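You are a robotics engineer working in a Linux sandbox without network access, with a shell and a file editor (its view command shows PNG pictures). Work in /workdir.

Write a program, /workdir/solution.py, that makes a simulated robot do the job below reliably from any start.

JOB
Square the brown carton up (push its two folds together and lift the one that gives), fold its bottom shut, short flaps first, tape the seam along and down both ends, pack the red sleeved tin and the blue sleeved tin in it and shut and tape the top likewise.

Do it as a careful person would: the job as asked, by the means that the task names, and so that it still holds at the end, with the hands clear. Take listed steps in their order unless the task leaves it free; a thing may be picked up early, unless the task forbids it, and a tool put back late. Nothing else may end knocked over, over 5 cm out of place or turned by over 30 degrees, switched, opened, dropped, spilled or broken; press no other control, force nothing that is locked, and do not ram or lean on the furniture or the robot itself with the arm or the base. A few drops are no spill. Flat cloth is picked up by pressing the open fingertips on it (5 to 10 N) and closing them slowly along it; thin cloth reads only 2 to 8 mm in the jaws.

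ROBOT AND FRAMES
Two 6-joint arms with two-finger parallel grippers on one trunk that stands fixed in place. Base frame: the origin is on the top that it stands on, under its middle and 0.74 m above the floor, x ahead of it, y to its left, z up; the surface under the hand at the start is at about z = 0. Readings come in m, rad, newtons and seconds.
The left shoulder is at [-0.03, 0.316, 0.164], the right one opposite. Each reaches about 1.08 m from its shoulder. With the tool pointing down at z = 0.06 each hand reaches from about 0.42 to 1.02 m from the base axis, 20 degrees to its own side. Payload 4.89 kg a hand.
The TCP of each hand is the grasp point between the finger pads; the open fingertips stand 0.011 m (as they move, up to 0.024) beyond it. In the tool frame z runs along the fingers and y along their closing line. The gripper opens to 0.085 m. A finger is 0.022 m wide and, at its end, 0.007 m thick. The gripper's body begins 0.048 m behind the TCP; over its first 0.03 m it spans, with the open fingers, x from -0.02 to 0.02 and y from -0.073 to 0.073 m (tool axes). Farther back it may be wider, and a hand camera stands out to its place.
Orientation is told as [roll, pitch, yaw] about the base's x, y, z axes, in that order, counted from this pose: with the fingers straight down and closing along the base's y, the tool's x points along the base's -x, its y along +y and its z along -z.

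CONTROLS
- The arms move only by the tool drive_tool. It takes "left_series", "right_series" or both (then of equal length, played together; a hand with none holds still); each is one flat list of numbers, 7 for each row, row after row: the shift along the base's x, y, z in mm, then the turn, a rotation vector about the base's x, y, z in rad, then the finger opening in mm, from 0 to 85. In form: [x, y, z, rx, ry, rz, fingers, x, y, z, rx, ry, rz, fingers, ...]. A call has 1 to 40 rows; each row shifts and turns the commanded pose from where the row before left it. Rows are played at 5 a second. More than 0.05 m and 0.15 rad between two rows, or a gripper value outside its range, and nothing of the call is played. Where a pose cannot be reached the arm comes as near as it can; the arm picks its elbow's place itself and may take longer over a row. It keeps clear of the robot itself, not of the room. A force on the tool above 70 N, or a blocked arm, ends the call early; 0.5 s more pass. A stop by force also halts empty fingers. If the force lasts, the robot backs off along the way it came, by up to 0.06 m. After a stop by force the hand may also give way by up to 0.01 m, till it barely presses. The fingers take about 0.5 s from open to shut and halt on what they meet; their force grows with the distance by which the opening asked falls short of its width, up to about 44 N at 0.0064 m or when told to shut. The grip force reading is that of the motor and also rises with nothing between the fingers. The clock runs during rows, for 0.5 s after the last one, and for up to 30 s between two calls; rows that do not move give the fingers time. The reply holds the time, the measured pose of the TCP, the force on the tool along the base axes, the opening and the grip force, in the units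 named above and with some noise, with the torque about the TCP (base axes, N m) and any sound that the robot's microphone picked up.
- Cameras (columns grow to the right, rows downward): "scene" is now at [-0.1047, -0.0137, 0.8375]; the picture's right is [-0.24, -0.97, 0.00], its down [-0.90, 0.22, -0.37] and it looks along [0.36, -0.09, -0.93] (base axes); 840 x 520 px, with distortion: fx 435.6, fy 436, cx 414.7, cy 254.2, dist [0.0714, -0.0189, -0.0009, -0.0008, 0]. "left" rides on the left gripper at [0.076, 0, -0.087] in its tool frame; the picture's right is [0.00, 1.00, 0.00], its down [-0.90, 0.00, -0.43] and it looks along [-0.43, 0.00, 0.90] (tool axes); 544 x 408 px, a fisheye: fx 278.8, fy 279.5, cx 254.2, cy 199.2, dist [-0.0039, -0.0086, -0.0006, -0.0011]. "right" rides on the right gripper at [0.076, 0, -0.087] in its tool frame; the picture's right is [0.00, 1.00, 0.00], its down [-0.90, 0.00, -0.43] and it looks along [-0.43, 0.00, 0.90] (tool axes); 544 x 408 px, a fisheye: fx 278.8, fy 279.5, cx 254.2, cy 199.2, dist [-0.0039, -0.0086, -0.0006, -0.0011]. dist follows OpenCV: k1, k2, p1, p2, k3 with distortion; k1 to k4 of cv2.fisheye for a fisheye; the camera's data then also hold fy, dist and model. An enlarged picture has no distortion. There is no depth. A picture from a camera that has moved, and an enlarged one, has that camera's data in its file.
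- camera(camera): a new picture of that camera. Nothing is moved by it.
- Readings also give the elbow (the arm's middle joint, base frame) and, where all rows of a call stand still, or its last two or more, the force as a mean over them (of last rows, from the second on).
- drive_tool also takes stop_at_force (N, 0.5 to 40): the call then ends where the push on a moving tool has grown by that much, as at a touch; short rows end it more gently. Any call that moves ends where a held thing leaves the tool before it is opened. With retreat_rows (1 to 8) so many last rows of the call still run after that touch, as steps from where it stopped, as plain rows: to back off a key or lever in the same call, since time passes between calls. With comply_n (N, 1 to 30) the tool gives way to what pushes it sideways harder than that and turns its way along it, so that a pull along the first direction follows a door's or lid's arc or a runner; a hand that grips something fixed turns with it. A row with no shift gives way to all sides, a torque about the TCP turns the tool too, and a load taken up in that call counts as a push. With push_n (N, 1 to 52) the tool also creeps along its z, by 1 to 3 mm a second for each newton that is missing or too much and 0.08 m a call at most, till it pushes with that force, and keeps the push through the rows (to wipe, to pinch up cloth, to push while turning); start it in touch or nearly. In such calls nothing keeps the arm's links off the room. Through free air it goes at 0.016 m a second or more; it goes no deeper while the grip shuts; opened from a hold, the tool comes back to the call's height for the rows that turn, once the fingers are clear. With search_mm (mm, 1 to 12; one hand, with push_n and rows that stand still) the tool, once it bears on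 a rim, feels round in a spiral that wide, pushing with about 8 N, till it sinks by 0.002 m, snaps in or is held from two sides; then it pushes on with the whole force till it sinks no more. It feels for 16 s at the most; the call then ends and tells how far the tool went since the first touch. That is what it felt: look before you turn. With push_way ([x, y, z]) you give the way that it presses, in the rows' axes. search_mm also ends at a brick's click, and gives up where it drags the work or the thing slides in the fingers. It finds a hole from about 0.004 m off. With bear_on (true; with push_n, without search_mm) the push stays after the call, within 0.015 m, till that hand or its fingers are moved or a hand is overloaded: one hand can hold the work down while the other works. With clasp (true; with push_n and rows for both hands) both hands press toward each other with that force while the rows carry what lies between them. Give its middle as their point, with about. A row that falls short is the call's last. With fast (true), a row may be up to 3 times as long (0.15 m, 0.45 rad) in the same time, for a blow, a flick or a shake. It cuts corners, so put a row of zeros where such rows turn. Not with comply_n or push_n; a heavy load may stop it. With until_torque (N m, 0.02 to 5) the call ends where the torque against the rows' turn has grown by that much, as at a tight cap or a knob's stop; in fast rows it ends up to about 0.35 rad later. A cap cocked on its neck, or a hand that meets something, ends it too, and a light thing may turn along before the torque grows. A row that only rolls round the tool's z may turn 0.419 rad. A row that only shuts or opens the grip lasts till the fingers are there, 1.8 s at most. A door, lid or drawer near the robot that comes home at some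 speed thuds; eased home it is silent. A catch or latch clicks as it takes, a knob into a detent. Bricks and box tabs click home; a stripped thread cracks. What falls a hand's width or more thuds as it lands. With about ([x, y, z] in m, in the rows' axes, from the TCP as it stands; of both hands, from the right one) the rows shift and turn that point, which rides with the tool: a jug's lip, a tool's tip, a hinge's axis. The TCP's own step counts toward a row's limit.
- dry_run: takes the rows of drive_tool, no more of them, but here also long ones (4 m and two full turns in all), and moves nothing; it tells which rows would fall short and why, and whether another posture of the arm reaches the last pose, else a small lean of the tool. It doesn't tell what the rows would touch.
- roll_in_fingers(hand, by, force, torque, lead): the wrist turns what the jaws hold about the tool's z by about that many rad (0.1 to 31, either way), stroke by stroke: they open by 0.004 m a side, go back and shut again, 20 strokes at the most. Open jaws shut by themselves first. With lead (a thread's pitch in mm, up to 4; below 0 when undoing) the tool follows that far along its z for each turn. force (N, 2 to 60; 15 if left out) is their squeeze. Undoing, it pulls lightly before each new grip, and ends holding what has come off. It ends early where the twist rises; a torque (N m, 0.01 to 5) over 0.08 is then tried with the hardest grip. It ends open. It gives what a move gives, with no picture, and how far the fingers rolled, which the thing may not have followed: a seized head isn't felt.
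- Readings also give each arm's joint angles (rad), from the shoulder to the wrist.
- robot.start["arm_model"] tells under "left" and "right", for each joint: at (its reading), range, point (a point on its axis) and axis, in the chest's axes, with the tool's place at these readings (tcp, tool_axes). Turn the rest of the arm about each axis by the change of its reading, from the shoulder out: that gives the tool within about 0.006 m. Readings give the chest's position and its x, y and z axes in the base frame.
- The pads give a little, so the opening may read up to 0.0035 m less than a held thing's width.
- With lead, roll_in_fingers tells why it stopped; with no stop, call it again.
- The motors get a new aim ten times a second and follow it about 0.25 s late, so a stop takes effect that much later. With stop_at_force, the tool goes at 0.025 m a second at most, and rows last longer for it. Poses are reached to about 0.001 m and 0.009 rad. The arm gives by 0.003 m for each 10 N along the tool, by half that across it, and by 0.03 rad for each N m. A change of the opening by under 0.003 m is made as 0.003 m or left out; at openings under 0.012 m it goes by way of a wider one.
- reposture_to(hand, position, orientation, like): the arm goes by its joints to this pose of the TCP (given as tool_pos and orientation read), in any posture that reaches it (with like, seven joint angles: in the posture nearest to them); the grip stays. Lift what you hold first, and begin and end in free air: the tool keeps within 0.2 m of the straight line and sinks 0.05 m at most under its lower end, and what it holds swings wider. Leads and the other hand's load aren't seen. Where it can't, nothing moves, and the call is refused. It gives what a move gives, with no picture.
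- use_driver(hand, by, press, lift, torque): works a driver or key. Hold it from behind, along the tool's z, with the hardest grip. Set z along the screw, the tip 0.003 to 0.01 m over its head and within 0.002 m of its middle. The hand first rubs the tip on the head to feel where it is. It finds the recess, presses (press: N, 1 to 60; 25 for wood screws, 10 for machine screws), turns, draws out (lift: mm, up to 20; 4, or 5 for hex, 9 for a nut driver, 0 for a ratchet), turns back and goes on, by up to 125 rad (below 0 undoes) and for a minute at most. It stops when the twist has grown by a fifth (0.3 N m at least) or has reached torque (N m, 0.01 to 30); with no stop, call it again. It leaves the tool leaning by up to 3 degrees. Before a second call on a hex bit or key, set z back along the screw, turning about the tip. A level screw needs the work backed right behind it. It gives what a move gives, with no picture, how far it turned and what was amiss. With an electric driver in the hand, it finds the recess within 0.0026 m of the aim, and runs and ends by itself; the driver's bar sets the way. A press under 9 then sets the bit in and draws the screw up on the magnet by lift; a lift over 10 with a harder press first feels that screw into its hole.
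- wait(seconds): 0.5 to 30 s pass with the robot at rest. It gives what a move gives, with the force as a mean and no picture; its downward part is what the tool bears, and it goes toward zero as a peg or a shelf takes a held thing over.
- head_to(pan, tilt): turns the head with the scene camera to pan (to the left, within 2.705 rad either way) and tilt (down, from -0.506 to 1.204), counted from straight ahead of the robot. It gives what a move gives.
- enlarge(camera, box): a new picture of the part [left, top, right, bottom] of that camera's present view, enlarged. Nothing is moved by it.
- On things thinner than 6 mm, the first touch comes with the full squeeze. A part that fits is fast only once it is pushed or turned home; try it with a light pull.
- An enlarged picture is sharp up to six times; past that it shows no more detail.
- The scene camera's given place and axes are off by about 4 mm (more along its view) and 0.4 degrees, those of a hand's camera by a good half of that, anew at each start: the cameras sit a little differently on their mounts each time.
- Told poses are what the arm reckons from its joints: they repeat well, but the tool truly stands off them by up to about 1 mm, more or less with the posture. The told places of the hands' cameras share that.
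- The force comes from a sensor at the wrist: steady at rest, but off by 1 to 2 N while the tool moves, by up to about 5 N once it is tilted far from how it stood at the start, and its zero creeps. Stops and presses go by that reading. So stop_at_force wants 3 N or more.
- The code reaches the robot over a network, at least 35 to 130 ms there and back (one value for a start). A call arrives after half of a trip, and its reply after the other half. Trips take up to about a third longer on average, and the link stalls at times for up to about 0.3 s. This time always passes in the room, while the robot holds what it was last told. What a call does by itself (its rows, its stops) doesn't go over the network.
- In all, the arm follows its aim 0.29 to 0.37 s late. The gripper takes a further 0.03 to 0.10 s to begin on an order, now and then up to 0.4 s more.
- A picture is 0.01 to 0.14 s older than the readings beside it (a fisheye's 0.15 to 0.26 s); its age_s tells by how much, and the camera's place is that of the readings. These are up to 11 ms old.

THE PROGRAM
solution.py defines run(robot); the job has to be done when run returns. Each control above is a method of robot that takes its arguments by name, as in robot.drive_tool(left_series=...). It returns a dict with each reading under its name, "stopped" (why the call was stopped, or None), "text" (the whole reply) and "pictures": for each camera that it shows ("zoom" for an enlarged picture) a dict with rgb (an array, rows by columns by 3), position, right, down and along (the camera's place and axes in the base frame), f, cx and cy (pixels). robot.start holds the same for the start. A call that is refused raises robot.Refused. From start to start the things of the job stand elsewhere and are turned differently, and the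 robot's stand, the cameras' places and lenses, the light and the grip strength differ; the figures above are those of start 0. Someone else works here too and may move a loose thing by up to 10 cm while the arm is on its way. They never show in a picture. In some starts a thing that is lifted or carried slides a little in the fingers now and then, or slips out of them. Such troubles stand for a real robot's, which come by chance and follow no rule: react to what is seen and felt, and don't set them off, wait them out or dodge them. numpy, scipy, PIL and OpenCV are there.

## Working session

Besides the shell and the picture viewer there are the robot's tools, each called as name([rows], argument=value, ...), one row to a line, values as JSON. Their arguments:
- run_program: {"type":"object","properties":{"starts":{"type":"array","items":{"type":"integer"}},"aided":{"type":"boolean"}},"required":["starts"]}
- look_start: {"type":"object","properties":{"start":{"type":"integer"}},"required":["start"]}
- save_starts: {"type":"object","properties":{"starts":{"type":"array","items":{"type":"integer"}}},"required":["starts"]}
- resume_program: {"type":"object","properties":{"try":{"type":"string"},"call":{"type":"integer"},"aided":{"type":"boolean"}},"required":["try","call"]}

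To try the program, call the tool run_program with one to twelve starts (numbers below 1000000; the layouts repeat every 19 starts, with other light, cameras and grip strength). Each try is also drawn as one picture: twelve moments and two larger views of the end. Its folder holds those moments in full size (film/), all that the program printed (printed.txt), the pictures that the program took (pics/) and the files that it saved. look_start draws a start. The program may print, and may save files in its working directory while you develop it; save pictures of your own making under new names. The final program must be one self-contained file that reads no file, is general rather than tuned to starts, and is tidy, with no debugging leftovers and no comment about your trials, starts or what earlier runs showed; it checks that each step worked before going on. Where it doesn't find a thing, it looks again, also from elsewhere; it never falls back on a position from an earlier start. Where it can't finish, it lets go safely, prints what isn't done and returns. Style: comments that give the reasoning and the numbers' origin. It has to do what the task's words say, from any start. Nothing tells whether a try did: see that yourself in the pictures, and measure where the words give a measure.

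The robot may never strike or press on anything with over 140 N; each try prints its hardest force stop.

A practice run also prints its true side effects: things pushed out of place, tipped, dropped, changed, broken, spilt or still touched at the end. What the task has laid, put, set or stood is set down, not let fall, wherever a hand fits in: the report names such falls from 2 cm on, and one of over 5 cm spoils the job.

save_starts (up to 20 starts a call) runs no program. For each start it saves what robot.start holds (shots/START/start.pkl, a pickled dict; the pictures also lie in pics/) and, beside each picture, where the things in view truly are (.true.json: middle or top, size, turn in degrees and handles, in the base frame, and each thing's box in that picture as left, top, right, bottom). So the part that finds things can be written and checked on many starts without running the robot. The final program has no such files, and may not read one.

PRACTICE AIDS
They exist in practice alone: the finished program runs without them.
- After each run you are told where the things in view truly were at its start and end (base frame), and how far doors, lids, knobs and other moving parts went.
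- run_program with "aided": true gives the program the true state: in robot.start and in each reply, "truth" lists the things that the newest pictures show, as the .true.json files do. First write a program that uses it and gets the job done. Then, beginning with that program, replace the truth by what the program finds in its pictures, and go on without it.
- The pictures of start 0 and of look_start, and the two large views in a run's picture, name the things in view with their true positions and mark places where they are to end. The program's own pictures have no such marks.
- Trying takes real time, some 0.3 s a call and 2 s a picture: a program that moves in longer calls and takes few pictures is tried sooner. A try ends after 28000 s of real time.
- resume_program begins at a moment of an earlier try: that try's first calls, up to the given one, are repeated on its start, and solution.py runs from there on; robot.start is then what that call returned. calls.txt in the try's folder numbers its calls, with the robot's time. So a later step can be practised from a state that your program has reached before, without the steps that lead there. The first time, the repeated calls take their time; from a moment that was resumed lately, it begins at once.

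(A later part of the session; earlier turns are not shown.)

```bash
cd /workdir; cat src/b_arm.py
```

```text
# ------------------------------------------------------------------------------------------- arms

SHUT, OPEN = 0.0, 0.085
NO_LOAD = np.zeros((0, 4))
TOOL_DOWN = np.diag([-1.0, 1.0, -1.0])   # the tool's axes where roll, pitch and yaw read zero

# The right arm's lengths and ranges, as in the robot's arm_model; the left one is its mirror image.
SHOULDER = np.array([0.06, -0.42, 0.164])
UPPER_ARM, FOREARM, SIDE_STEP, WRIST, HAND = 0.425, 0.392, 0.134, 0.1, 0.242
JOINT_LOW = np.array([-2.967, -1.658, 0.035, -1.152, 0.25, -3.054])   # 5th: off the wrist's singularity
JOINT_HIGH = np.array([2.967, 1.955, 2.862, 4.765, 2.89, 3.054])
FOLDED_BACK = np.array([0.1, -0.8, 1.9, 1.6, 2.1, 0.0])   # out of the scene camera's view of the table

# An arm as capsules: base, shoulder, upper arm, elbow, forearm, three wrist parts, the gripper's
# links, its fingertips, the camera and the block opposite it. Against the room each is a row of balls.
RADII = np.array([0.06, 0.06, 0.05, 0.055, 0.038, 0.04, 0.04, 0.04, 0.024, 0.012, 0.02, 0.026])
LINKS, FINGERS = 8, 9
BALL_COUNTS = [2, 2, 8, 3, 9, 4, 4, 4, 5, 4, 2, 1]
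BALL_PART = np.repeat(np.arange(len(RADII)), BALL_COUNTS)
BALL_SHARE = np.concatenate([np.linspace(0, 1, count) for count in BALL_COUNTS])[:, None]
# Parts that can meet, with the gap at which the controller starts to hold them apart.
PAIR_A, PAIR_B, PAIR_GAP = map(np.array, zip(
    *[(a, b, 0.036 if a < LINKS else 0.032 if a == LINKS else 0.022) for a in range(5, 12) for b in range(3)],
    *[(a, b, 0.03) for a in range(7, 12) for b in (3, 4)], (4, 0, 0.03), (4, 1, 0.03)))
# The head's post, its foot and its bracket, as capsules.
POST_FROM = np.array([[0, 0, 0.1], [0, 0, 0], [0.05, 0, 0.09]])
POST_TO = np.array([[-0.12, 0, 0.8], [0, 0, 0.05], [-0.06, 0, 0.09]])
POST_RADII = np.array([0.03, 0.055, 0.03])
MOUNTS = [(pose(foot * (X + Y)), np.array([half, half, 0.02]))   # where the post and the arms stand on the table
          for foot, half in ((0 * Z, 0.05), (SHOULDER, 0.06), (SHOULDER * [1, -1, 1], 0.06))]


def fingertip(rotation, opening, towards):
    """In the tool frame, the point of the fingertips that lies farthest in a direction."""
    reach = np.interp(opening, [0, 0.03, 0.05, 0.07, 0.085], [0.024, 0.0236, 0.0215, 0.017, 0.011])
    corners = np.array([[x, side * (opening / 2 + y), reach]
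                        for x in (-0.011, 0.011) for y in (0, 0.007) for side in (1, -1)])
    along = corners @ rotation.T @ towards
    return corners[along > along.max() - 1e-4].mean(0)


def touching(point, rotation, opening, towards):
    """The tool pose whose fingertips, pushing in a direction, just touch a point."""
    return placed(fingertip(rotation, opening, towards), point, rotation)


def leaning(away, lean, camera):
    """A hand that comes from above, its wrist leant in the direction `away`, its camera on one side."""
    return axes(-Z * cos(lean) - away * sin(lean), camera)


class Arm:
    """One arm: its geometry, its last readings and what it was last told."""

    def __init__(self, side):
        self.side = side
        self.mirror = np.diag([1, -1 if side == "left" else 1, 1, 1.0])
        self.aim = None             # the commanded pose; rows are steps from it
        self.opening = OPEN
        self.engaged = False        # True while it has to stay where it is
        self.load = NO_LOAD         # what the hand holds, as balls in the tool frame

    def read(self, reply):
        def reading(name):
            return np.array(reply[f"{self.side}_{name}"])

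        self.tool = pose(reading("tool_pos"), Rotation.from_euler("xyz", reading("orientation")).as_matrix() @ TOOL_DOWN)
        self.joints = np.delete(reading("joint angles"), 2)   # the third of the seven is a dummy
        self.force, self.torque, self.width = reading("wrist_force"), reading("wrist_torque"), reading("grip_width")

    def solve(self, tools):
        """Joint angles for tool poses (elbow up, wrist unflipped), and which of the poses are in reach."""
        tools = self.mirror @ tools @ self.mirror
        x, z = tools[..., :3, 0], tools[..., :3, 2]
        wrist = tools[..., :3, 3] - HAND * z - SHOULDER
        radius = norm(wrist[..., :2])
        pan = wrapped(np.arctan2(wrist[..., 1], wrist[..., 0]) - np.arcsin(np.minimum(SIDE_STEP / radius, 1)), 2 * np.pi)
        ahead = np.stack([np.cos(pan), np.sin(pan), 0 * pan], -1)
        bend = np.arccos(np.clip(dot(z, np.cross(Z, ahead)), -1, 1))
        pitch = np.arctan2(-dot(z, ahead), -z[..., 2])
        link = ahead * np.cos(pitch)[..., None] - Z * np.sin(pitch)[..., None]
        out, up = dot(wrist - WRIST * link, ahead), (wrist - WRIST * link)[..., 2]
        cosine = (out ** 2 + up ** 2 - UPPER_ARM ** 2 - FOREARM ** 2) / (2 * UPPER_ARM * FOREARM)
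        elbow = np.arccos(np.clip(cosine, -1, 1))
        lift = np.arctan2(out, up) - np.arctan2(FOREARM * np.sin(elbow), UPPER_ARM + FOREARM * np.cos(elbow))
        middle = (JOINT_LOW[3] + JOINT_HIGH[3]) / 2
        nod = middle + wrapped(lift + elbow - pitch - middle, 2 * np.pi)
        roll = np.arctan2(dot(np.cross(x, link), z), -dot(link, x))
        return np.stack([pan, lift, elbow, nod, bend, roll], -1), (radius > SIDE_STEP) & (np.abs(cosine) < 1)

    def shape(self, joints, opening=OPEN):
        """The tool poses at these joint angles, and both ends of each capsule."""
        pan, lift, elbow, nod, bend, roll = (joints[..., k, None] for k in range(6))
        ahead = X * np.cos(pan) + Y * np.sin(pan)
        aside = np.cross(Z, ahead)
        upper = Z * np.cos(lift) + ahead * np.sin(lift)
        fore = Z * np.cos(lift + elbow) + ahead * np.sin(lift + elbow)
        pitch = lift + elbow - nod
        link = ahead * np.cos(pitch) - Z * np.sin(pitch)
        z = aside * np.cos(bend) - (Z * np.cos(pitch) + ahead * np.sin(pitch)) * np.sin(bend)
        x = -link * np.cos(roll) - np.cross(z, link) * np.sin(roll)
        base = SHOULDER + 0 * ahead
        knee = base + 0.007 * aside + UPPER_ARM * upper
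        first = knee + FOREARM * fore
        second = first + (SIDE_STEP - 0.007) * aside
        third = second + WRIST * link
        tools = np.zeros(joints.shape[:-1] + (4, 4))
        tools[..., :3, :], tools[..., 3, 3] = np.stack([x, np.cross(z, x), z, third + HAND * z], -1), 1
        tip = opening / 2 + 0.003
        capsules = [(base - 0.1 * Z, base + 0.02 * Z), (base + 0.038 * aside, base + 0.158 * aside),
                    (base + 0.138 * aside, base + 0.138 * aside + 0.4 * upper),
                    (knee + 0.02 * aside, knee + 0.14 * aside), (knee + 0.01 * fore, knee + 0.39 * fore),
                    (first - 0.02 * aside, first + 0.12 * aside), (second - 0.01 * link, second + 0.11 * link),
                    (third - 0.02 * z, third + 0.11 * z)]
        capsules += [(apply(tools, a), apply(tools, b)) for a, b in (
            ([0, -0.05, -0.05], [0, 0.05, -0.05]), ([0, -tip, 0.002], [0, tip, 0.002]),
            ([0.05, 0, -0.112], [0.083, 0, -0.1]), ([-0.04, 0, -0.103], [-0.04, 0, -0.103]))]
        starts, ends = (np.stack(points, -2) @ self.mirror[:3, :3] for points in zip(*capsules))
        return self.mirror @ tools @ self.mirror, starts, ends

    def body(self, joints, opening, load):
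        """The arm with its load as balls, and its room from its own parts, the post and its joints' ends."""
        tools, a, b = self.shape(joints, opening)
        own = segment_distance(a[..., PAIR_A, :], b[..., PAIR_A, :], a[..., PAIR_B, :], b[..., PAIR_B, :])
        own = (own - RADII[PAIR_A] - RADII[PAIR_B] - PAIR_GAP).min(-1)
        centres = np.concatenate([a[..., BALL_PART, :] * (1 - BALL_SHARE) + b[..., BALL_PART, :] * BALL_SHARE,
                                  apply(tools, load[:, :3])], -2)
        radii = np.concatenate([RADII[BALL_PART], load[:, 3]]) + 0 * centres[..., 0]
        post = segment_distance(centres[..., None, :], centres[..., None, :], POST_FROM, POST_TO) - POST_RADII
        limits = np.minimum(joints - JOINT_LOW, JOINT_HIGH - joints).min(-1) * 0.2   # 0.05 rad counts as 1 cm
        # The gaps between own parts already hold the controller's margin, so 0 there is as good as 1 cm.
        room = np.minimum(np.minimum(own + 0.01, limits), (post.min(-1) - radii).min(-1))
        return np.concatenate([centres, radii[..., None]], -1), room

    def balls(self):
        return self.body(self.joints, self.width, self.load)[0]


class Move:
    """One way to do something with one hand: the tool's poses, and whatever names that way."""

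    def __init__(self, poses, way=None):
        self.poses, self.way = list(poses), way
        self.arm = self.opening = self.balls = self.room = None   # known once it has been rated


MAP_LOW, MAP_STEP, MAP_SHAPE = np.array([-0.2, -1.2]), 0.005, (190, 380)   # the table map's corner, cell, x by y
CLUTTER_HEIGHT = 0.06   # other things on the bench, leaflets apart, are no taller
PLENTY = 0.02           # more room than this makes a move no better


class Cell:
    """Both arms in their room: chooses among moves, finds ways and drives."""

    def __init__(self, robot):
        self.robot = robot
        self.left, self.right = self.arms = Arm("left"), Arm("right")
        self.blocks = {"mounts": MOUNTS}      # by name, lists of (pose, half sizes) to keep clear of
        self.clutter = np.zeros(MAP_SHAPE)    # each map cell's distance from anything but bare table
        self.heard = ""
        self.note(robot.start)
        for arm in self.arms:
            arm.aim = arm.tool

    def note(self, reply):
        for arm in self.arms:
            arm.read(reply)
        self.heard += str(reply.get("heard") or "")

    def other(self, arm):
        return self.right if arm is self.left else self.left

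    def room_at(self, balls, skip=()):
        """Each ball's room from the clutter and from all blocks but those named."""
        centres = balls[..., :3]
        cell = np.clip(np.rint((centres[..., :2] - MAP_LOW) / MAP_STEP).astype(int), 0, np.array(MAP_SHAPE) - 1)
        room = np.hypot(self.clutter[cell[..., 0], cell[..., 1]], np.maximum(centres[..., 2] - CLUTTER_HEIGHT, 0))
        for name, blocks in self.blocks.items():
            for block in () if name in skip else blocks:
                room = np.minimum(room, block_distance(centres, *block))
        return room - balls[..., 3]

    def arm_room(self, arm, joints, opening, load, work=None):
        """An arm's balls and least room at these joint angles; its gripper and load may touch `work`."""
        balls, own = arm.body(joints, opening, load)
        part = np.concatenate([BALL_PART, np.full(len(load), FINGERS)])
        room = self.room_at(balls, [work])
        room = np.where(part == FINGERS, room + 0.01, np.minimum(room, balls[..., 2] - balls[..., 3] + 0.01))
        for block in self.blocks.get(work, ()):   # the work's place is known well, so less room will do
            near = block_distance(balls[..., :3], *block) - balls[..., 3] + 0.01
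            room = np.where((part == LINKS) | (part == FINGERS), room, np.minimum(room, near))
        return balls, np.minimum(own, room[..., part > 1].min(-1))   # base and shoulder cannot give way

    def rate(self, arm, moves, opening, load=NO_LOAD, work=None, beside=None):
        """Note each move's least room and the arm's balls along it, and return the rooms.

        `beside` are the other arm's balls meanwhile; without them it counts as folded back.
        """
        if not moves:
            return np.zeros(0)
        joints, reached = arm.solve(np.array([move.poses for move in moves]))
        balls, room = self.arm_room(arm, joints, opening, load, work)
        smooth = np.abs(np.diff(joints, axis=1)).max((1, 2), initial=0) < 2.5   # no joint has to go round
        room = np.where(reached.all(1) & smooth, room.min(1), -1)
        beside = self.other(arm).body(FOLDED_BACK, OPEN, NO_LOAD)[0] if beside is None else beside
        if len(beside) and (room > 0).any():
            room[room > 0] = np.minimum(room[room > 0], ball_distance(balls[room > 0], beside) - 0.005)
        for move, move.balls, move.room in zip(moves, balls, room):
            move.arm, move.opening = arm, opening
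        return room

    @staticmethod
    def merit(room):
        """Room counts up to PLENTY; earlier moves in a list are liked a little better."""
        return np.where(room > 0, np.minimum(room, PLENTY) - np.linspace(0, 0.006, len(room)), -np.inf)

    def choose(self, arm, moves, opening, load=NO_LOAD, work=None, beside=None):
        """The roomiest of the moves."""
        room = self.rate(arm, moves, opening, load, work, beside)
        if not (room > 0).any():
            raise Trouble(f"the {arm.side} arm has no room to work on the {work}")
        return moves[self.merit(room).argmax()]

    def choose_pair(self, left_moves, left_opening, right_moves, right_opening, work):
        """The roomiest pair of moves for both hands at once."""
        left_merit = self.merit(self.rate(self.left, left_moves, left_opening, work=work, beside=NO_LOAD))
        right_room = self.rate(self.right, right_moves, right_opening, work=work, beside=NO_LOAD)
        rights = [move for move in right_moves if move.room > 0]
        best, pair = -np.inf, None
        for k in np.argsort(-left_merit)[:12] if rights else ():
            room = np.minimum(right_room[right_room > 0], left_moves[k].room)
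            room = np.minimum(room, ball_distance(np.array([move.balls for move in rights]), left_moves[k].balls) - 0.005)
            merit = self.merit(room) - 0.006 * k / len(left_moves)
            if merit.max() > best:
                best, pair, least = merit.max(), (left_moves[k], rights[merit.argmax()]), room[merit.argmax()]
        if pair is None:
            raise Trouble(f"the arms have no room to work on the {work} together")
        pair[0].room = pair[1].room = least
        return pair

    def drive(self, paths, step=0.045, swing=0.14, guard=None, settle=False):
        """Take hands through lists of poses in step, at most `step` m and `swing` rad a row.

        With `guard` (N) an unexpected touch ends the move. `settle` ends it with still rows, so
        that the force is read as a mean.
        """
        rows = {arm: [arm.aim] for arm in paths}
        for k in range(max(map(len, paths.values()))):
            goals = {arm: path[min(k, len(path) - 1)] for arm, path in paths.items()}
            count = int(max((apart(rows[arm][-1], goal) / np.array([step, swing])).max()
                            for arm, goal in goals.items()) - 1e-6) + 1
            for arm, goal in goals.items():
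                rows[arm] += [blend(rows[arm][-1], goal, (n + 1) / count) for n in range(count)]
        series = {}
        for arm, poses in rows.items():
            poses += poses[-1:] * 3 * settle
            series[arm] = np.array([[*(b[:3, 3] - a[:3, 3]) * 1000, *twist(a, b), arm.opening * 1000]
                                    for a, b in zip(poses, poses[1:])])
        for first in range(0, max(map(len, series.values())), 40):
            call = {f"{arm.side}_series": part[first:first + 40].ravel().tolist() for arm, part in series.items()}
            reply = self.robot.drive_tool(**call, **({"stop_at_force": guard} if guard else {}))
            self.note(reply)
            for arm, poses in rows.items():
                arm.aim = poses[min(first + 40, len(poses) - 1)]
                if reply["stopped"] or f"{arm.side} hand out of reach" in reply["text"]:
                    arm.aim = arm.tool   # after either, the controller goes on from where the tool is
                if apart(arm.aim, arm.tool)[0] > 0.02:
                    raise Trouble(f"the {arm.side} arm fell short")
            if reply["stopped"]:
                raise Trouble(f"a move was stopped ({reply['stopped']})")

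    def grip(self, arm, opening):
        arm.opening = opening
        self.drive({arm: [arm.aim]}, settle=True)

    def wait(self, seconds):
        self.note(self.robot.wait(seconds=seconds))

    def press(self, arm, direction, force, give, unloaded):
        """Creep until the tool pushes with `force` N; it yields by `give` m per N; `unloaded` reads as none."""
        for _ in range(8):
            missing = force - (unloaded - arm.force) @ direction
            if abs(missing) < 0.7 + 0.1 * force:
                return
            self.drive({arm: [pose(direction * np.clip(missing * give, -0.006, 0.006)) @ arm.aim]}, 0.003, settle=True)
        raise Trouble(f"the {arm.side} hand found nothing to press on")

    def way_to(self, arm, goal, opening):
        """Tool poses that take an arm through free air to the joint angles `goal`."""
        other = self.other(arm).balls()

        def clearance(joints):
            balls, room = self.arm_room(arm, joints, max(opening, arm.width), arm.load)
            # A wrist over its own base would leave the first joint's angle open for the controller.
            reach = (UPPER_ARM * np.sin(joints[:, 1]) + FOREARM * np.sin(joints[:, 1] + joints[:, 2])
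                     + WRIST * np.cos(joints[:, 1] + joints[:, 2] - joints[:, 3]))
            return np.min([room, ball_distance(balls, other) - 0.01, reach - 0.05], 0)

        if clearance(goal[None])[0] < -0.012:
            raise Trouble(f"the {arm.side} arm's goal is not free")
        corners = find_path(clearance, arm.joints, goal, np.full(6, 0.7), 0.018)
        poses = [arm.tool]
        for a, b in zip(corners, corners[1:]):
            fine = arm.shape(np.linspace(a, b, int(np.abs(b - a).max() / 0.01) + 2))[0]
            for this, following in zip(fine, fine[1:]):
                if (apart(poses[-1], following) > np.array([0.044, 0.135])).any():
                    poses.append(this)
            poses += [fine[-1]] * 2   # a still row keeps the arm from cutting the corner
        return poses[1:]

    def travel(self, arm, goal, opening=None):
        """Go through free air to a tool pose; an idle other arm makes way first."""
        if not self.other(arm).engaged:
            self.fold_back(self.other(arm))
        arm.opening = arm.opening if opening is None else opening
        poses = self.way_to(arm, arm.solve(goal)[0], arm.opening)
        # Counting the rows from where the tool is, rather than from its aim, cancels the arm's sag.
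        arm.aim = arm.tool
        self.drive({arm: poses[:-1] + [goal]})
        arm.aim = arm.tool

    def begin(self, *moves):
        """Bring the hands to the first poses of their moves."""
        for move in moves:
            self.travel(move.arm, move.poses[0], move.opening)
            move.arm.engaged = True
        for move in moves:
            move.arm.engaged = False

    def play(self, moves, first, last, *pace, **options):
        """Drive the poses from `first` up to `last` of one move, or of two together."""
        self.drive({move.arm: move.poses[first:last] for move in moves}, *pace, **options)

    def fold_back(self, *arms):
        """Take arms out of the way and out of the scene camera's view."""
        for arm in sorted(arms, key=lambda arm: -arm.tool[2, 3]):
            if np.abs(arm.joints - FOLDED_BACK)[:5].max() > 0.1:
                poses = self.way_to(arm, FOLDED_BACK, arm.opening)
                arm.aim = arm.tool
                self.drive({arm: poses})
```

```bash
cd /workdir; cat src/c_things.py; cat src/d_see.py
```

```text
# ----------------------------------------------------------------------------------------- things

# The carton: 0.2 x 0.15 x 0.1 m inside, of 4 mm card, its flaps hinged at the card's inner face.
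CARD, FLAP = 0.004, 0.075
INNER = np.array([0.1, 0.075, 0.05])   # half sizes
OUTER = INNER + CARD
# Lying flat, its frame is at the middle of the wide wall that lies on the table, x towards the fold
# that gives and y towards its top. The other fold stays on the table.
FIXED_FOLD, GIVING_FOLD, FLAT_HALF_WIDTH = -0.1, 0.25, INNER[2] + FLAP
FLAT_MIDDLE = (FIXED_FOLD + GIVING_FOLD) / 2

# A tin's frame is on the table under its middle, x along it.
TIN = np.array([0.0585, 0.0285, 0.021])   # half sizes
TINS = "red tin", "blue tin"

# The tape gun lies on its side. Its frame is on the table under the middle of its outline, x to the
# nose, y to the roll's side.
ROLLER, ROLLER_RADIUS = np.array([0.141, -0.05, 0.029]), 0.0125
HANDLE_LINE, HANDLE_WIDTH = -0.018, 0.022
GUN_BALLS = np.array(
    [[0.141, -0.05, z, 0.0135] for z in (0.012, 0.029, 0.046)] + [[0.115, -0.035, z, 0.02] for z in (0.018, 0.04)]
    + [[0.085, -0.025, 0.029, 0.034], [-0.015, -0.025, 0.025, 0.033]]
    + [[0.033 + 0.028 * cos(a), 0.0095 + 0.028 * sin(a), 0.029, 0.033] for a in range(0, 360, 60)]
    + [[x, HANDLE_LINE, 0.029, 0.018] for x in np.arange(-0.14, -0.03, 0.025)])
TIN_BALLS = np.array([[x, y, TIN[2], 0.024] for x in (-0.04, 0, 0.04) for y in (-0.01, 0.01)])

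# Blocks of the loose things: middle and half sizes.
BLOCKS = {"gun": [([0.033, 0.0095, 0.029], [0.05, 0.05, 0.029]), ([0.11, -0.035, 0.029], [0.045, 0.028, 0.029]),
                  ([-0.085, HANDLE_LINE, 0.027], [0.068, 0.012, 0.02])],
          "carton": [([FLAT_MIDDLE, 0, 0.006], [0.175, FLAT_HALF_WIDTH, 0.006])],
          **{name: [(TIN[2] * Z, TIN)] for name in TINS}}


def blocks_of(name, place):
    return [(place @ pose(middle), np.array(half)) for middle, half in BLOCKS[name]]


def load_of(name, grip):
    """A held thing as balls in the tool frame; `grip` is the tool's pose in the thing's frame."""
    balls = GUN_BALLS if name == "gun" else TIN_BALLS
    return np.column_stack([apply(inverse(grip), balls[:, :3]), balls[:, 3]])


def footprint(x_from, x_to, half_width):
    """A rectangle on the table as a grid of points (balls without size)."""
    return np.array([[x, y, 0.005, 0] for x in sweep(x_from, x_to, 0.025) for y in sweep(-half_width, half_width, 0.025)])


class Box:
    """The squared carton. Its frame is at the middle of its walls, x along the seams, z to its top."""

    def __init__(self, frame, shut=()):
        self.shut = shut   # the ends that are taped: -1 the bottom, 1 the top
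        self.low, self.high = (end * (OUTER + Z * (0 if end in shut else FLAP - CARD)) for end in (-1, 1))
        self.frame = raised(frame, -self.lowest(frame))

    def lowest(self, frame):
        return apply(frame, list(product(*zip(self.low, self.high))))[:, 2].min()

    def ground(self):
        """The frame on the table under it with x along the seam, pointing away from the robot or to its left."""
        x, y, yaw = table_place(self.frame)
        return on_table(x, y, 45 + wrapped(yaw - 45, 180))

    def top(self):
        """Height of the upper long flaps' outside once they are shut."""
        return self.frame[2, 3] + OUTER[2]

    def solid(self):
        return [(self.frame @ pose((self.low + self.high) / 2), (self.high - self.low) / 2)]

    def walls(self):
        """Blocks for the box standing open at the top, with all its upper flaps up."""
        height = (self.top() - CARD + FLAP) / 2
        return [(self.ground() @ pose(side * axis * (OUTER - CARD / 2) + Z * height),
                 OUTER * (X + Y - axis) + axis * CARD / 2 + Z * height) for axis in (X, Y) for side in (1, -1)]

    def body(self, *extras):
        """Blocks for the standing box up to its shut upper flaps, and more given in its ground frame."""
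        parts = [(Z * self.top() / 2, OUTER * (X + Y) + Z * self.top() / 2), *extras]
        return [(self.ground() @ pose(middle), np.array(half)) for middle, half in parts]

    def roofed(self):
        """Blocks for the standing box with its upper long flaps sprung back half way."""
        return self.body(([0, 0, self.top()], [INNER[0], 0.04, 0.05]))


# ---------------------------------------------------------------------------------------- pictures

# Colours are handled as logarithms of red, green and blue. Differences of these do not change with
# the light's strength or cast. Each vector below weighs them into one quality.
LIGHT = np.array([1, 1, 1]) / 3
RED = np.array([1, -1.7, 0.7])      # about 1 more on sleeve and gun than on wood, card or tape
BLUE = np.array([-1, 0, 1])         # about 1.5 more on the blue sleeve, 0.5 more on anything grey
CONTRAST = np.array([LIGHT, [3, -3, 0], [0, -3, 3]])   # hue counts thrice, as it varies little in wood


class Picture:
    """A camera's picture. `shift` corrects the camera's place; the balls `hiding` mask the robot's own parts."""

    def __init__(self, data, hiding, shift=0 * Z):
        self.position = np.array(data["position"]) + shift
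        self.rotation = np.column_stack([data["right"], data["down"], data["along"]])
        self.focal, self.centre = np.array([data["f"], data.get("fy", data["f"])]), np.array([data["cx"], data["cy"]])
        self.model, self.distortion = data.get("model"), data.get("dist")
        self.image = np.dstack([np.log(data["rgb"].astype(np.float32) + 8), np.ones(data["rgb"].shape[:2], np.float32)])
        self.blurred = {}
        self.hide(hiding)

    def project(self, points):
        x, y, z = np.moveaxis(((points - self.position) @ self.rotation).astype(np.float32), -1, 0)
        if self.model == "fisheye":
            radius = np.hypot(x, y) + 1e-9
            angle = np.arctan2(radius, z)
            scale = angle * np.polyval([*self.distortion[3::-1], 1], angle ** 2) / radius
            x, y = x * scale, y * scale
        else:
            x, y = (np.clip(v / np.maximum(z, 0.01), -1.5, 1.5) for v in (x, y))
            if self.model:
                k1, k2, p1, p2, k3 = map(float, self.distortion)
                square = x * x + y * y
                scale = 1 + square * (k1 + square * (k2 + square * k3))
                x, y = (x * scale + 2 * p1 * x * y + p2 * (square + 2 * x * x),
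                        y * scale + 2 * p2 * x * y + p1 * (square + 2 * y * y))
        return (np.stack([x, y], -1) * self.focal + self.centre).astype(np.float32)

    def hide(self, balls):
        """Mark what lies behind these balls as not seen."""
        seen = np.ascontiguousarray(self.image[..., 3])
        for *centre, radius in balls:
            sight = centre - self.position
            if sight @ self.rotation[:, 2] > radius:
                across = axes(sight, self.rotation[:, 0])
                rim = [centre + radius * across @ [cos(angle), sin(angle), 0] for angle in range(0, 360, 30)]
                cv2.fillConvexPoly(seen, np.rint(self.project(np.array(rim))).astype(np.int32), 0)
        self.image[..., 3], self.blurred = seen, {}

    def sample(self, points, blur):
        """The colours at these points, smoothed over `blur` metres there, and how far each is seen (0 to 1)."""
        pixels = self.project(points).reshape(-1, 2)
        sigma = max(0.5, round(2 * blur * self.focal[0] / norm(points.reshape(-1, 3)[0] - self.position)) / 2)
        if sigma not in self.blurred:
            self.blurred[sigma] = cv2.GaussianBlur(self.image, (0, 0), sigma)
        rows = np.resize(pixels, (len(pixels) // 1000 + 1, 1000, 2))   # remap takes no very long rows
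        values = cv2.remap(self.blurred[sigma], rows, None, cv2.INTER_LINEAR).reshape(-1, 4)[:len(pixels)]
        values = values.reshape(points.shape[:-1] + (4,))
        return values[..., :3], values[..., 3]


def step_of(colour, strength):
    """An edge with about this much more of a colour on its inside."""
    return lambda inside, on, outside: (inside - outside) @ colour / strength


def any_step(inside, on, outside):
    return norm((inside - outside) @ CONTRAST.T) / 0.3


def dark_line(strength):
    return lambda inside, on, outside: (np.minimum(inside @ LIGHT, outside @ LIGHT) - on @ LIGHT) / strength


PIECE = 4   # samples to a piece of an edge; they are averaged first, which evens out wood grain and noise


def straight(a, b, outward, pieces):
    """An edge from a to b as sample points, and the direction across it."""
    share = ((np.arange(pieces * PIECE) + 0.5) / (pieces * PIECE)).reshape(pieces, PIECE, 1)
    points = np.array(a) * (1 - share) + np.array(b) * share
    return points, outward + 0 * points


def circle(middle, radius, pieces):
    angles = np.linspace(0, 360, pieces * PIECE, endpoint=False).reshape(pieces, PIECE, 1)
    outward = X * cos(angles) + Y * sin(angles)
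    return middle + radius * outward, outward


def joined(*edges):
    return tuple(np.concatenate(part) for part in zip(*edges))


class Outline:
    """The edges by which a thing is known, in groups that each have their own look."""

    def __init__(self, *groups):
        self.groups = groups

    def score(self, picture, frames, width, groups=None):
        """How well the edges are met (0 to 1) at each of the poses, probing `width` metres to either side."""
        total, count = np.zeros(len(frames)), 0
        for look, (points, outward) in self.groups[:groups]:
            probes = np.stack([points - width * outward, points, points + width * outward])
            for first in range(0, len(frames), 2000):
                colours, seen = picture.sample(apply(frames[first:first + 2000], probes.reshape(-1, 3)), width / 2)
                strength = np.maximum(look(*np.moveaxis(colours.reshape(-1, *probes.shape).mean(3), 1, 0)), 0)
                is_seen = seen.reshape(-1, *probes.shape[:3]).min((1, 3)) > 0.95
                # A piece that is out of sight counts a little: more than a missing one, less than one that is met.
                total[first:first + 2000] += np.where(is_seen, strength / (strength + 0.4), 0.25).sum(1)
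            count += len(points)
        return total / count

    def refine(self, picture, frame, width, reach=(0, 0)):
        """The best pose near one, and its score. First all within `reach` (metres, degrees) are tried."""
        size = max(norm(points[..., :2]).max() for _, (points, _) in self.groups)

        def best_of(shifts, turns):
            steps = np.array(list(product(shifts, shifts, turns)))
            frames = shifted(frame, steps)
            scores = self.score(picture, frames, width) - 1e-4 * norm(steps / (np.abs(steps).max(0) + 1e-9))
            return frames[scores.argmax()], scores.max(), not steps[scores.argmax()].any()

        frame = best_of(sweep(-reach[0], reach[0], width), sweep(-reach[1], reach[1], np.degrees(width / size)))[0]
        while True:
            for _ in range(6):
                frame, score, stays = best_of(np.array([-0.4, 0, 0.4]) * width, np.array([-0.4, 0, 0.4]) * np.degrees(width / size))
                if stays:
                    break
            if width * picture.focal[0] / norm(frame[:3, 3] - picture.position) < 2.2 or width < 0.002:
                return frame, score
            width *= 0.65

    def search(self, picture, points, pivots, yaws, width):
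        """The best pose, and its score, of all that have one of the thing's `pivots` at one of the points."""
        if not len(points):
            return None, 0
        frames = np.array([placed(np.array(pivot), 0 * Z, turn(Z, yaw)) for pivot, yaw in product(pivots, yaws)])
        frames = np.repeat(frames[None], len(points), 0)
        frames[..., :3, 3] += points[:, None]
        frames = frames.reshape(-1, 4, 4)
        frames = frames[np.argsort(-self.score(picture, frames, width, groups=1))[:3000]]
        frames, found = frames[np.argsort(-self.score(picture, frames, width))], []
        while len(frames) and len(found) < 4:
            found.append(self.refine(picture, frames[0], width))
            frames = frames[np.abs(frames - frames[0]).max((1, 2)) > 0.06]
        return max(found, key=lambda result: result[1])


def shifted(frame, steps):
    """A pose moved over the table by each step: x, y, and a turn about its own middle."""
    frames = np.repeat(frame[None], len(steps), 0)
    frames[:, :3, :3] = Rotation.from_rotvec(np.radians(steps[:, 2:]) * Z).as_matrix() @ frame[:3, :3]
    frames[:, :2, 3] += steps[:, :2]
    return frames


def tin_outline(colour):
    """The sleeve is 71 mm long. Of each side's upper and lower edge, one borders the colour, whichever way it is seen."""
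    length, width, height, sleeve = *TIN[:2], 2 * TIN[2], 0.0355
    return Outline(
        (step_of(colour, 1), joined(*[straight([s * sleeve, -width, height], [s * sleeve, width, height], s * X, 3) for s in (1, -1)])),
        (step_of(colour, 1), joined(*[straight([-sleeve, s * width, z], [sleeve, s * width, z], s * Y, 3) for s in (1, -1) for z in (0, height)])),
        (any_step, joined(*[straight([s * length, -width, height], [s * length, width, height], s * X, 2) for s in (1, -1)],
                          *[straight([e * sleeve, s * width, height], [e * length, s * width, height], s * Y, 1) for s in (1, -1) for e in (1, -1)])))


HUB = np.array([0.033, 0.0095, 0.054])
SLIT = np.array([0.052, 0.0875, 0.01])   # the middle of one slit between the flat carton's upper flaps


def gun_outline():
    """The red hub and handle, the roll's rim and the roller's black end."""
    return Outline(
        (step_of(RED, 0.7), circle(HUB, 0.037, 10)),
        (step_of(RED, 0.7), joined(*[straight([-0.148, HANDLE_LINE + s * 0.0105, z], [-0.035, HANDLE_LINE + s * 0.0105, z], s * Y, 4)
                                     for s in (1, -1) for z in (0.014, 0.044)])),
        (any_step, circle(HUB, 0.053, 10)),
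        (step_of(-LIGHT, 0.7), circle(ROLLER * (X + Y) + Z * HUB[2], ROLLER_RADIUS, 4)))


def carton_outline():
    """The flat carton's slits, rim and creases. The slits lie off its middle, which tells the two folds apart."""
    rim, crease, left, right = FLAT_HALF_WIDTH + 0.001, INNER[2], FIXED_FOLD + 0.003, GIVING_FOLD
    return Outline(
        (dark_line(0.4), joined(*[straight([SLIT[0], s * (crease + 0.003), SLIT[2]], [SLIT[0], s * (rim - 0.003), SLIT[2]], X, 3) for s in (1, -1)])),
        (any_step, joined(*[straight([left, s * rim, 0.007], [SLIT[0], s * rim, 0.011], s * Y, 4) for s in (1, -1)],
                          *[straight([SLIT[0], s * rim, 0.013], [right, s * rim, 0.012], s * Y, 5) for s in (1, -1)],
                          straight([left, -rim, 0.007], [left, rim, 0.007], -X, 7), straight([right, -rim, 0.012], [right, rim, 0.012], X, 7))),
        (dark_line(0.05), joined(*[straight([left, s * crease, 0.008], [right, s * crease, 0.014], Y, 4) for s in (1, -1)])))


# The leaflets are A3 sheets on stands that lean back. Their frame is at the middle of the lower edge.
LEAFLET_HALF_WIDTH, LEAFLET_LENGTH, LEAFLET_SLOPE = 0.21, 0.297, X * sin(27) + Z * cos(27)


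def leaflet_outline():
    foot = Y * LEAFLET_HALF_WIDTH
    return Outline(
        (step_of(LIGHT + BLUE, 0.8), straight(-foot, foot, -X, 8)),
        (step_of(LIGHT + BLUE, 0.8), joined(*[straight(s * foot, s * foot + 0.12 * LEAFLET_SLOPE, s * Y, 3) for s in (1, -1)])))


def leaflet_block(place):
    """The sheet with 2 cm behind it."""
    return place @ pose(0 * Z, axes(LEAFLET_SLOPE, X)) @ pose([0.01, 0, LEAFLET_LENGTH / 2]), np.array([0.01, LEAFLET_HALF_WIDTH, LEAFLET_LENGTH / 2])


OUTLINES = {"gun": gun_outline(), "red tin": tin_outline(RED), "blue tin": tin_outline(BLUE / 1.5), "carton": carton_outline()}
MAP_POINTS = np.insert(MAP_LOW + MAP_STEP * np.moveaxis(np.indices(MAP_SHAPE), 0, -1), 2, 0, -1)


def table_colour(colours, seen):
    """The wood's colour: the median of all that is brownish within the arms' reach."""
    return np.median(colours[(seen > 0.95) & (colours @ BLUE < -0.2) & (norm(MAP_POINTS - [0.3, -0.1, 0]) < 0.6)], 0)


def find(picture, name):
    """The best pose for a loose thing anywhere in a picture, and its score."""
    outline = OUTLINES[name]
    height = {"gun": HUB[2], "carton": SLIT[2]}.get(name, 2 * TIN[2])
    points = MAP_POINTS + height * Z
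    colours, seen = picture.sample(points, 0.001)
    if name == "carton":   # a slit is much darker than the brown card on both sides of it
        closed = cv2.morphologyEx(colours, cv2.MORPH_CLOSE, np.ones((3, 3)))
        clue = ((closed - colours) @ LIGHT) * (norm((closed - table_colour(colours, seen)) @ CONTRAST.T) < 0.6)
        pivots, yaws, width, least = (SLIT, SLIT * [1, -1, 1]), range(0, 360, 2), 0.005, 0.1
    else:
        clue = cv2.blur(colours @ (BLUE / 1.5 if name == "blue tin" else RED) * seen, (7, 7))
        pivots, yaws = ([HUB], range(0, 360, 5)) if name == "gun" else ([height * Z], range(0, 180, 10))
        width, least = 0.006, 0.35
    clue = np.where((seen > 0.95) & (points[..., 0] < 0.62), clue, 0).ravel()
    order = np.argsort(-clue)[:400]
    return outline.search(picture, points.reshape(-1, 3)[order[clue[order] > least]], pivots, yaws, width)


def find_leaflets(picture):
    outline, found = leaflet_outline(), []
    points = MAP_POINTS[(MAP_POINTS[..., 0] > 0.3) & (MAP_POINTS[..., 0] < 0.62)].reshape(-1, MAP_SHAPE[1], 3)[:, ::3].reshape(-1, 3)
    for _ in range(2):
        place, score = outline.search(picture, points, [0 * Z], range(-16, 17, 4), 0.006)
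        found.append((place, score))
        points = points[np.abs(points[:, 1] - place[1, 3]) > 2 * LEAFLET_HALF_WIDTH]
    return found


def clutter_map(picture, places):
    """Each map cell's distance from anything but bare table and the loose things at these places."""
    colours, seen = picture.sample(MAP_POINTS, 0.002)
    seen = seen > 0.95
    difference = colours - table_colour(colours, seen)
    # Shadows change the wood's lightness softly and its hue hardly; things differ in hue or have sharp edges.
    light = (colours @ LIGHT).astype(np.float32)
    sharp = cv2.morphologyEx(light, cv2.MORPH_GRADIENT, np.ones((3, 3)))
    strange = ((np.abs(difference @ BLUE) > 0.25) | (difference @ RED > 0.25) | (sharp > 0.4)) & seen
    shown = picture.project(MAP_POINTS)
    for name, place in places.items():
        for frame, half in blocks_of(name, place):
            hull = cv2.convexHull(picture.project(apply(frame, np.array(list(product((1, -1), repeat=3))) * (half + [0.014, 0.014, 0]))))
            covered = np.zeros(picture.image.shape[:2], np.uint8)
            cv2.fillConvexPoly(covered, np.rint(hull).astype(np.int32), 1)
            strange &= cv2.remap(covered, shown, None, cv2.INTER_NEAREST) == 0
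    strange = cv2.morphologyEx(strange.astype(np.uint8), cv2.MORPH_OPEN, np.ones((2, 2)))
    count, labels, stats, _ = cv2.connectedComponentsWithStats(strange)
    strange = (stats[:, cv2.CC_STAT_AREA] > 12)[labels] & (labels > 0)   # smaller specks are knots in the wood
    nearest = distance_transform_edt(~seen, return_distances=False, return_indices=True)
    return distance_transform_edt(~strange[tuple(nearest)]) * MAP_STEP   # what is hidden is taken to be like its surroundings


def robot_balls(arms):
    """What of the robot can hide things from the scene camera: the arms' balls, a little enlarged, and the post."""
    post = [[*a + (b - a) * share, radius] for a, b, radius in zip(POST_FROM, POST_TO, POST_RADII) for share in sweep(0, 1, 0.03)]
    return np.vstack([*arms, post]) + [0, 0, 0, 0.012]
```

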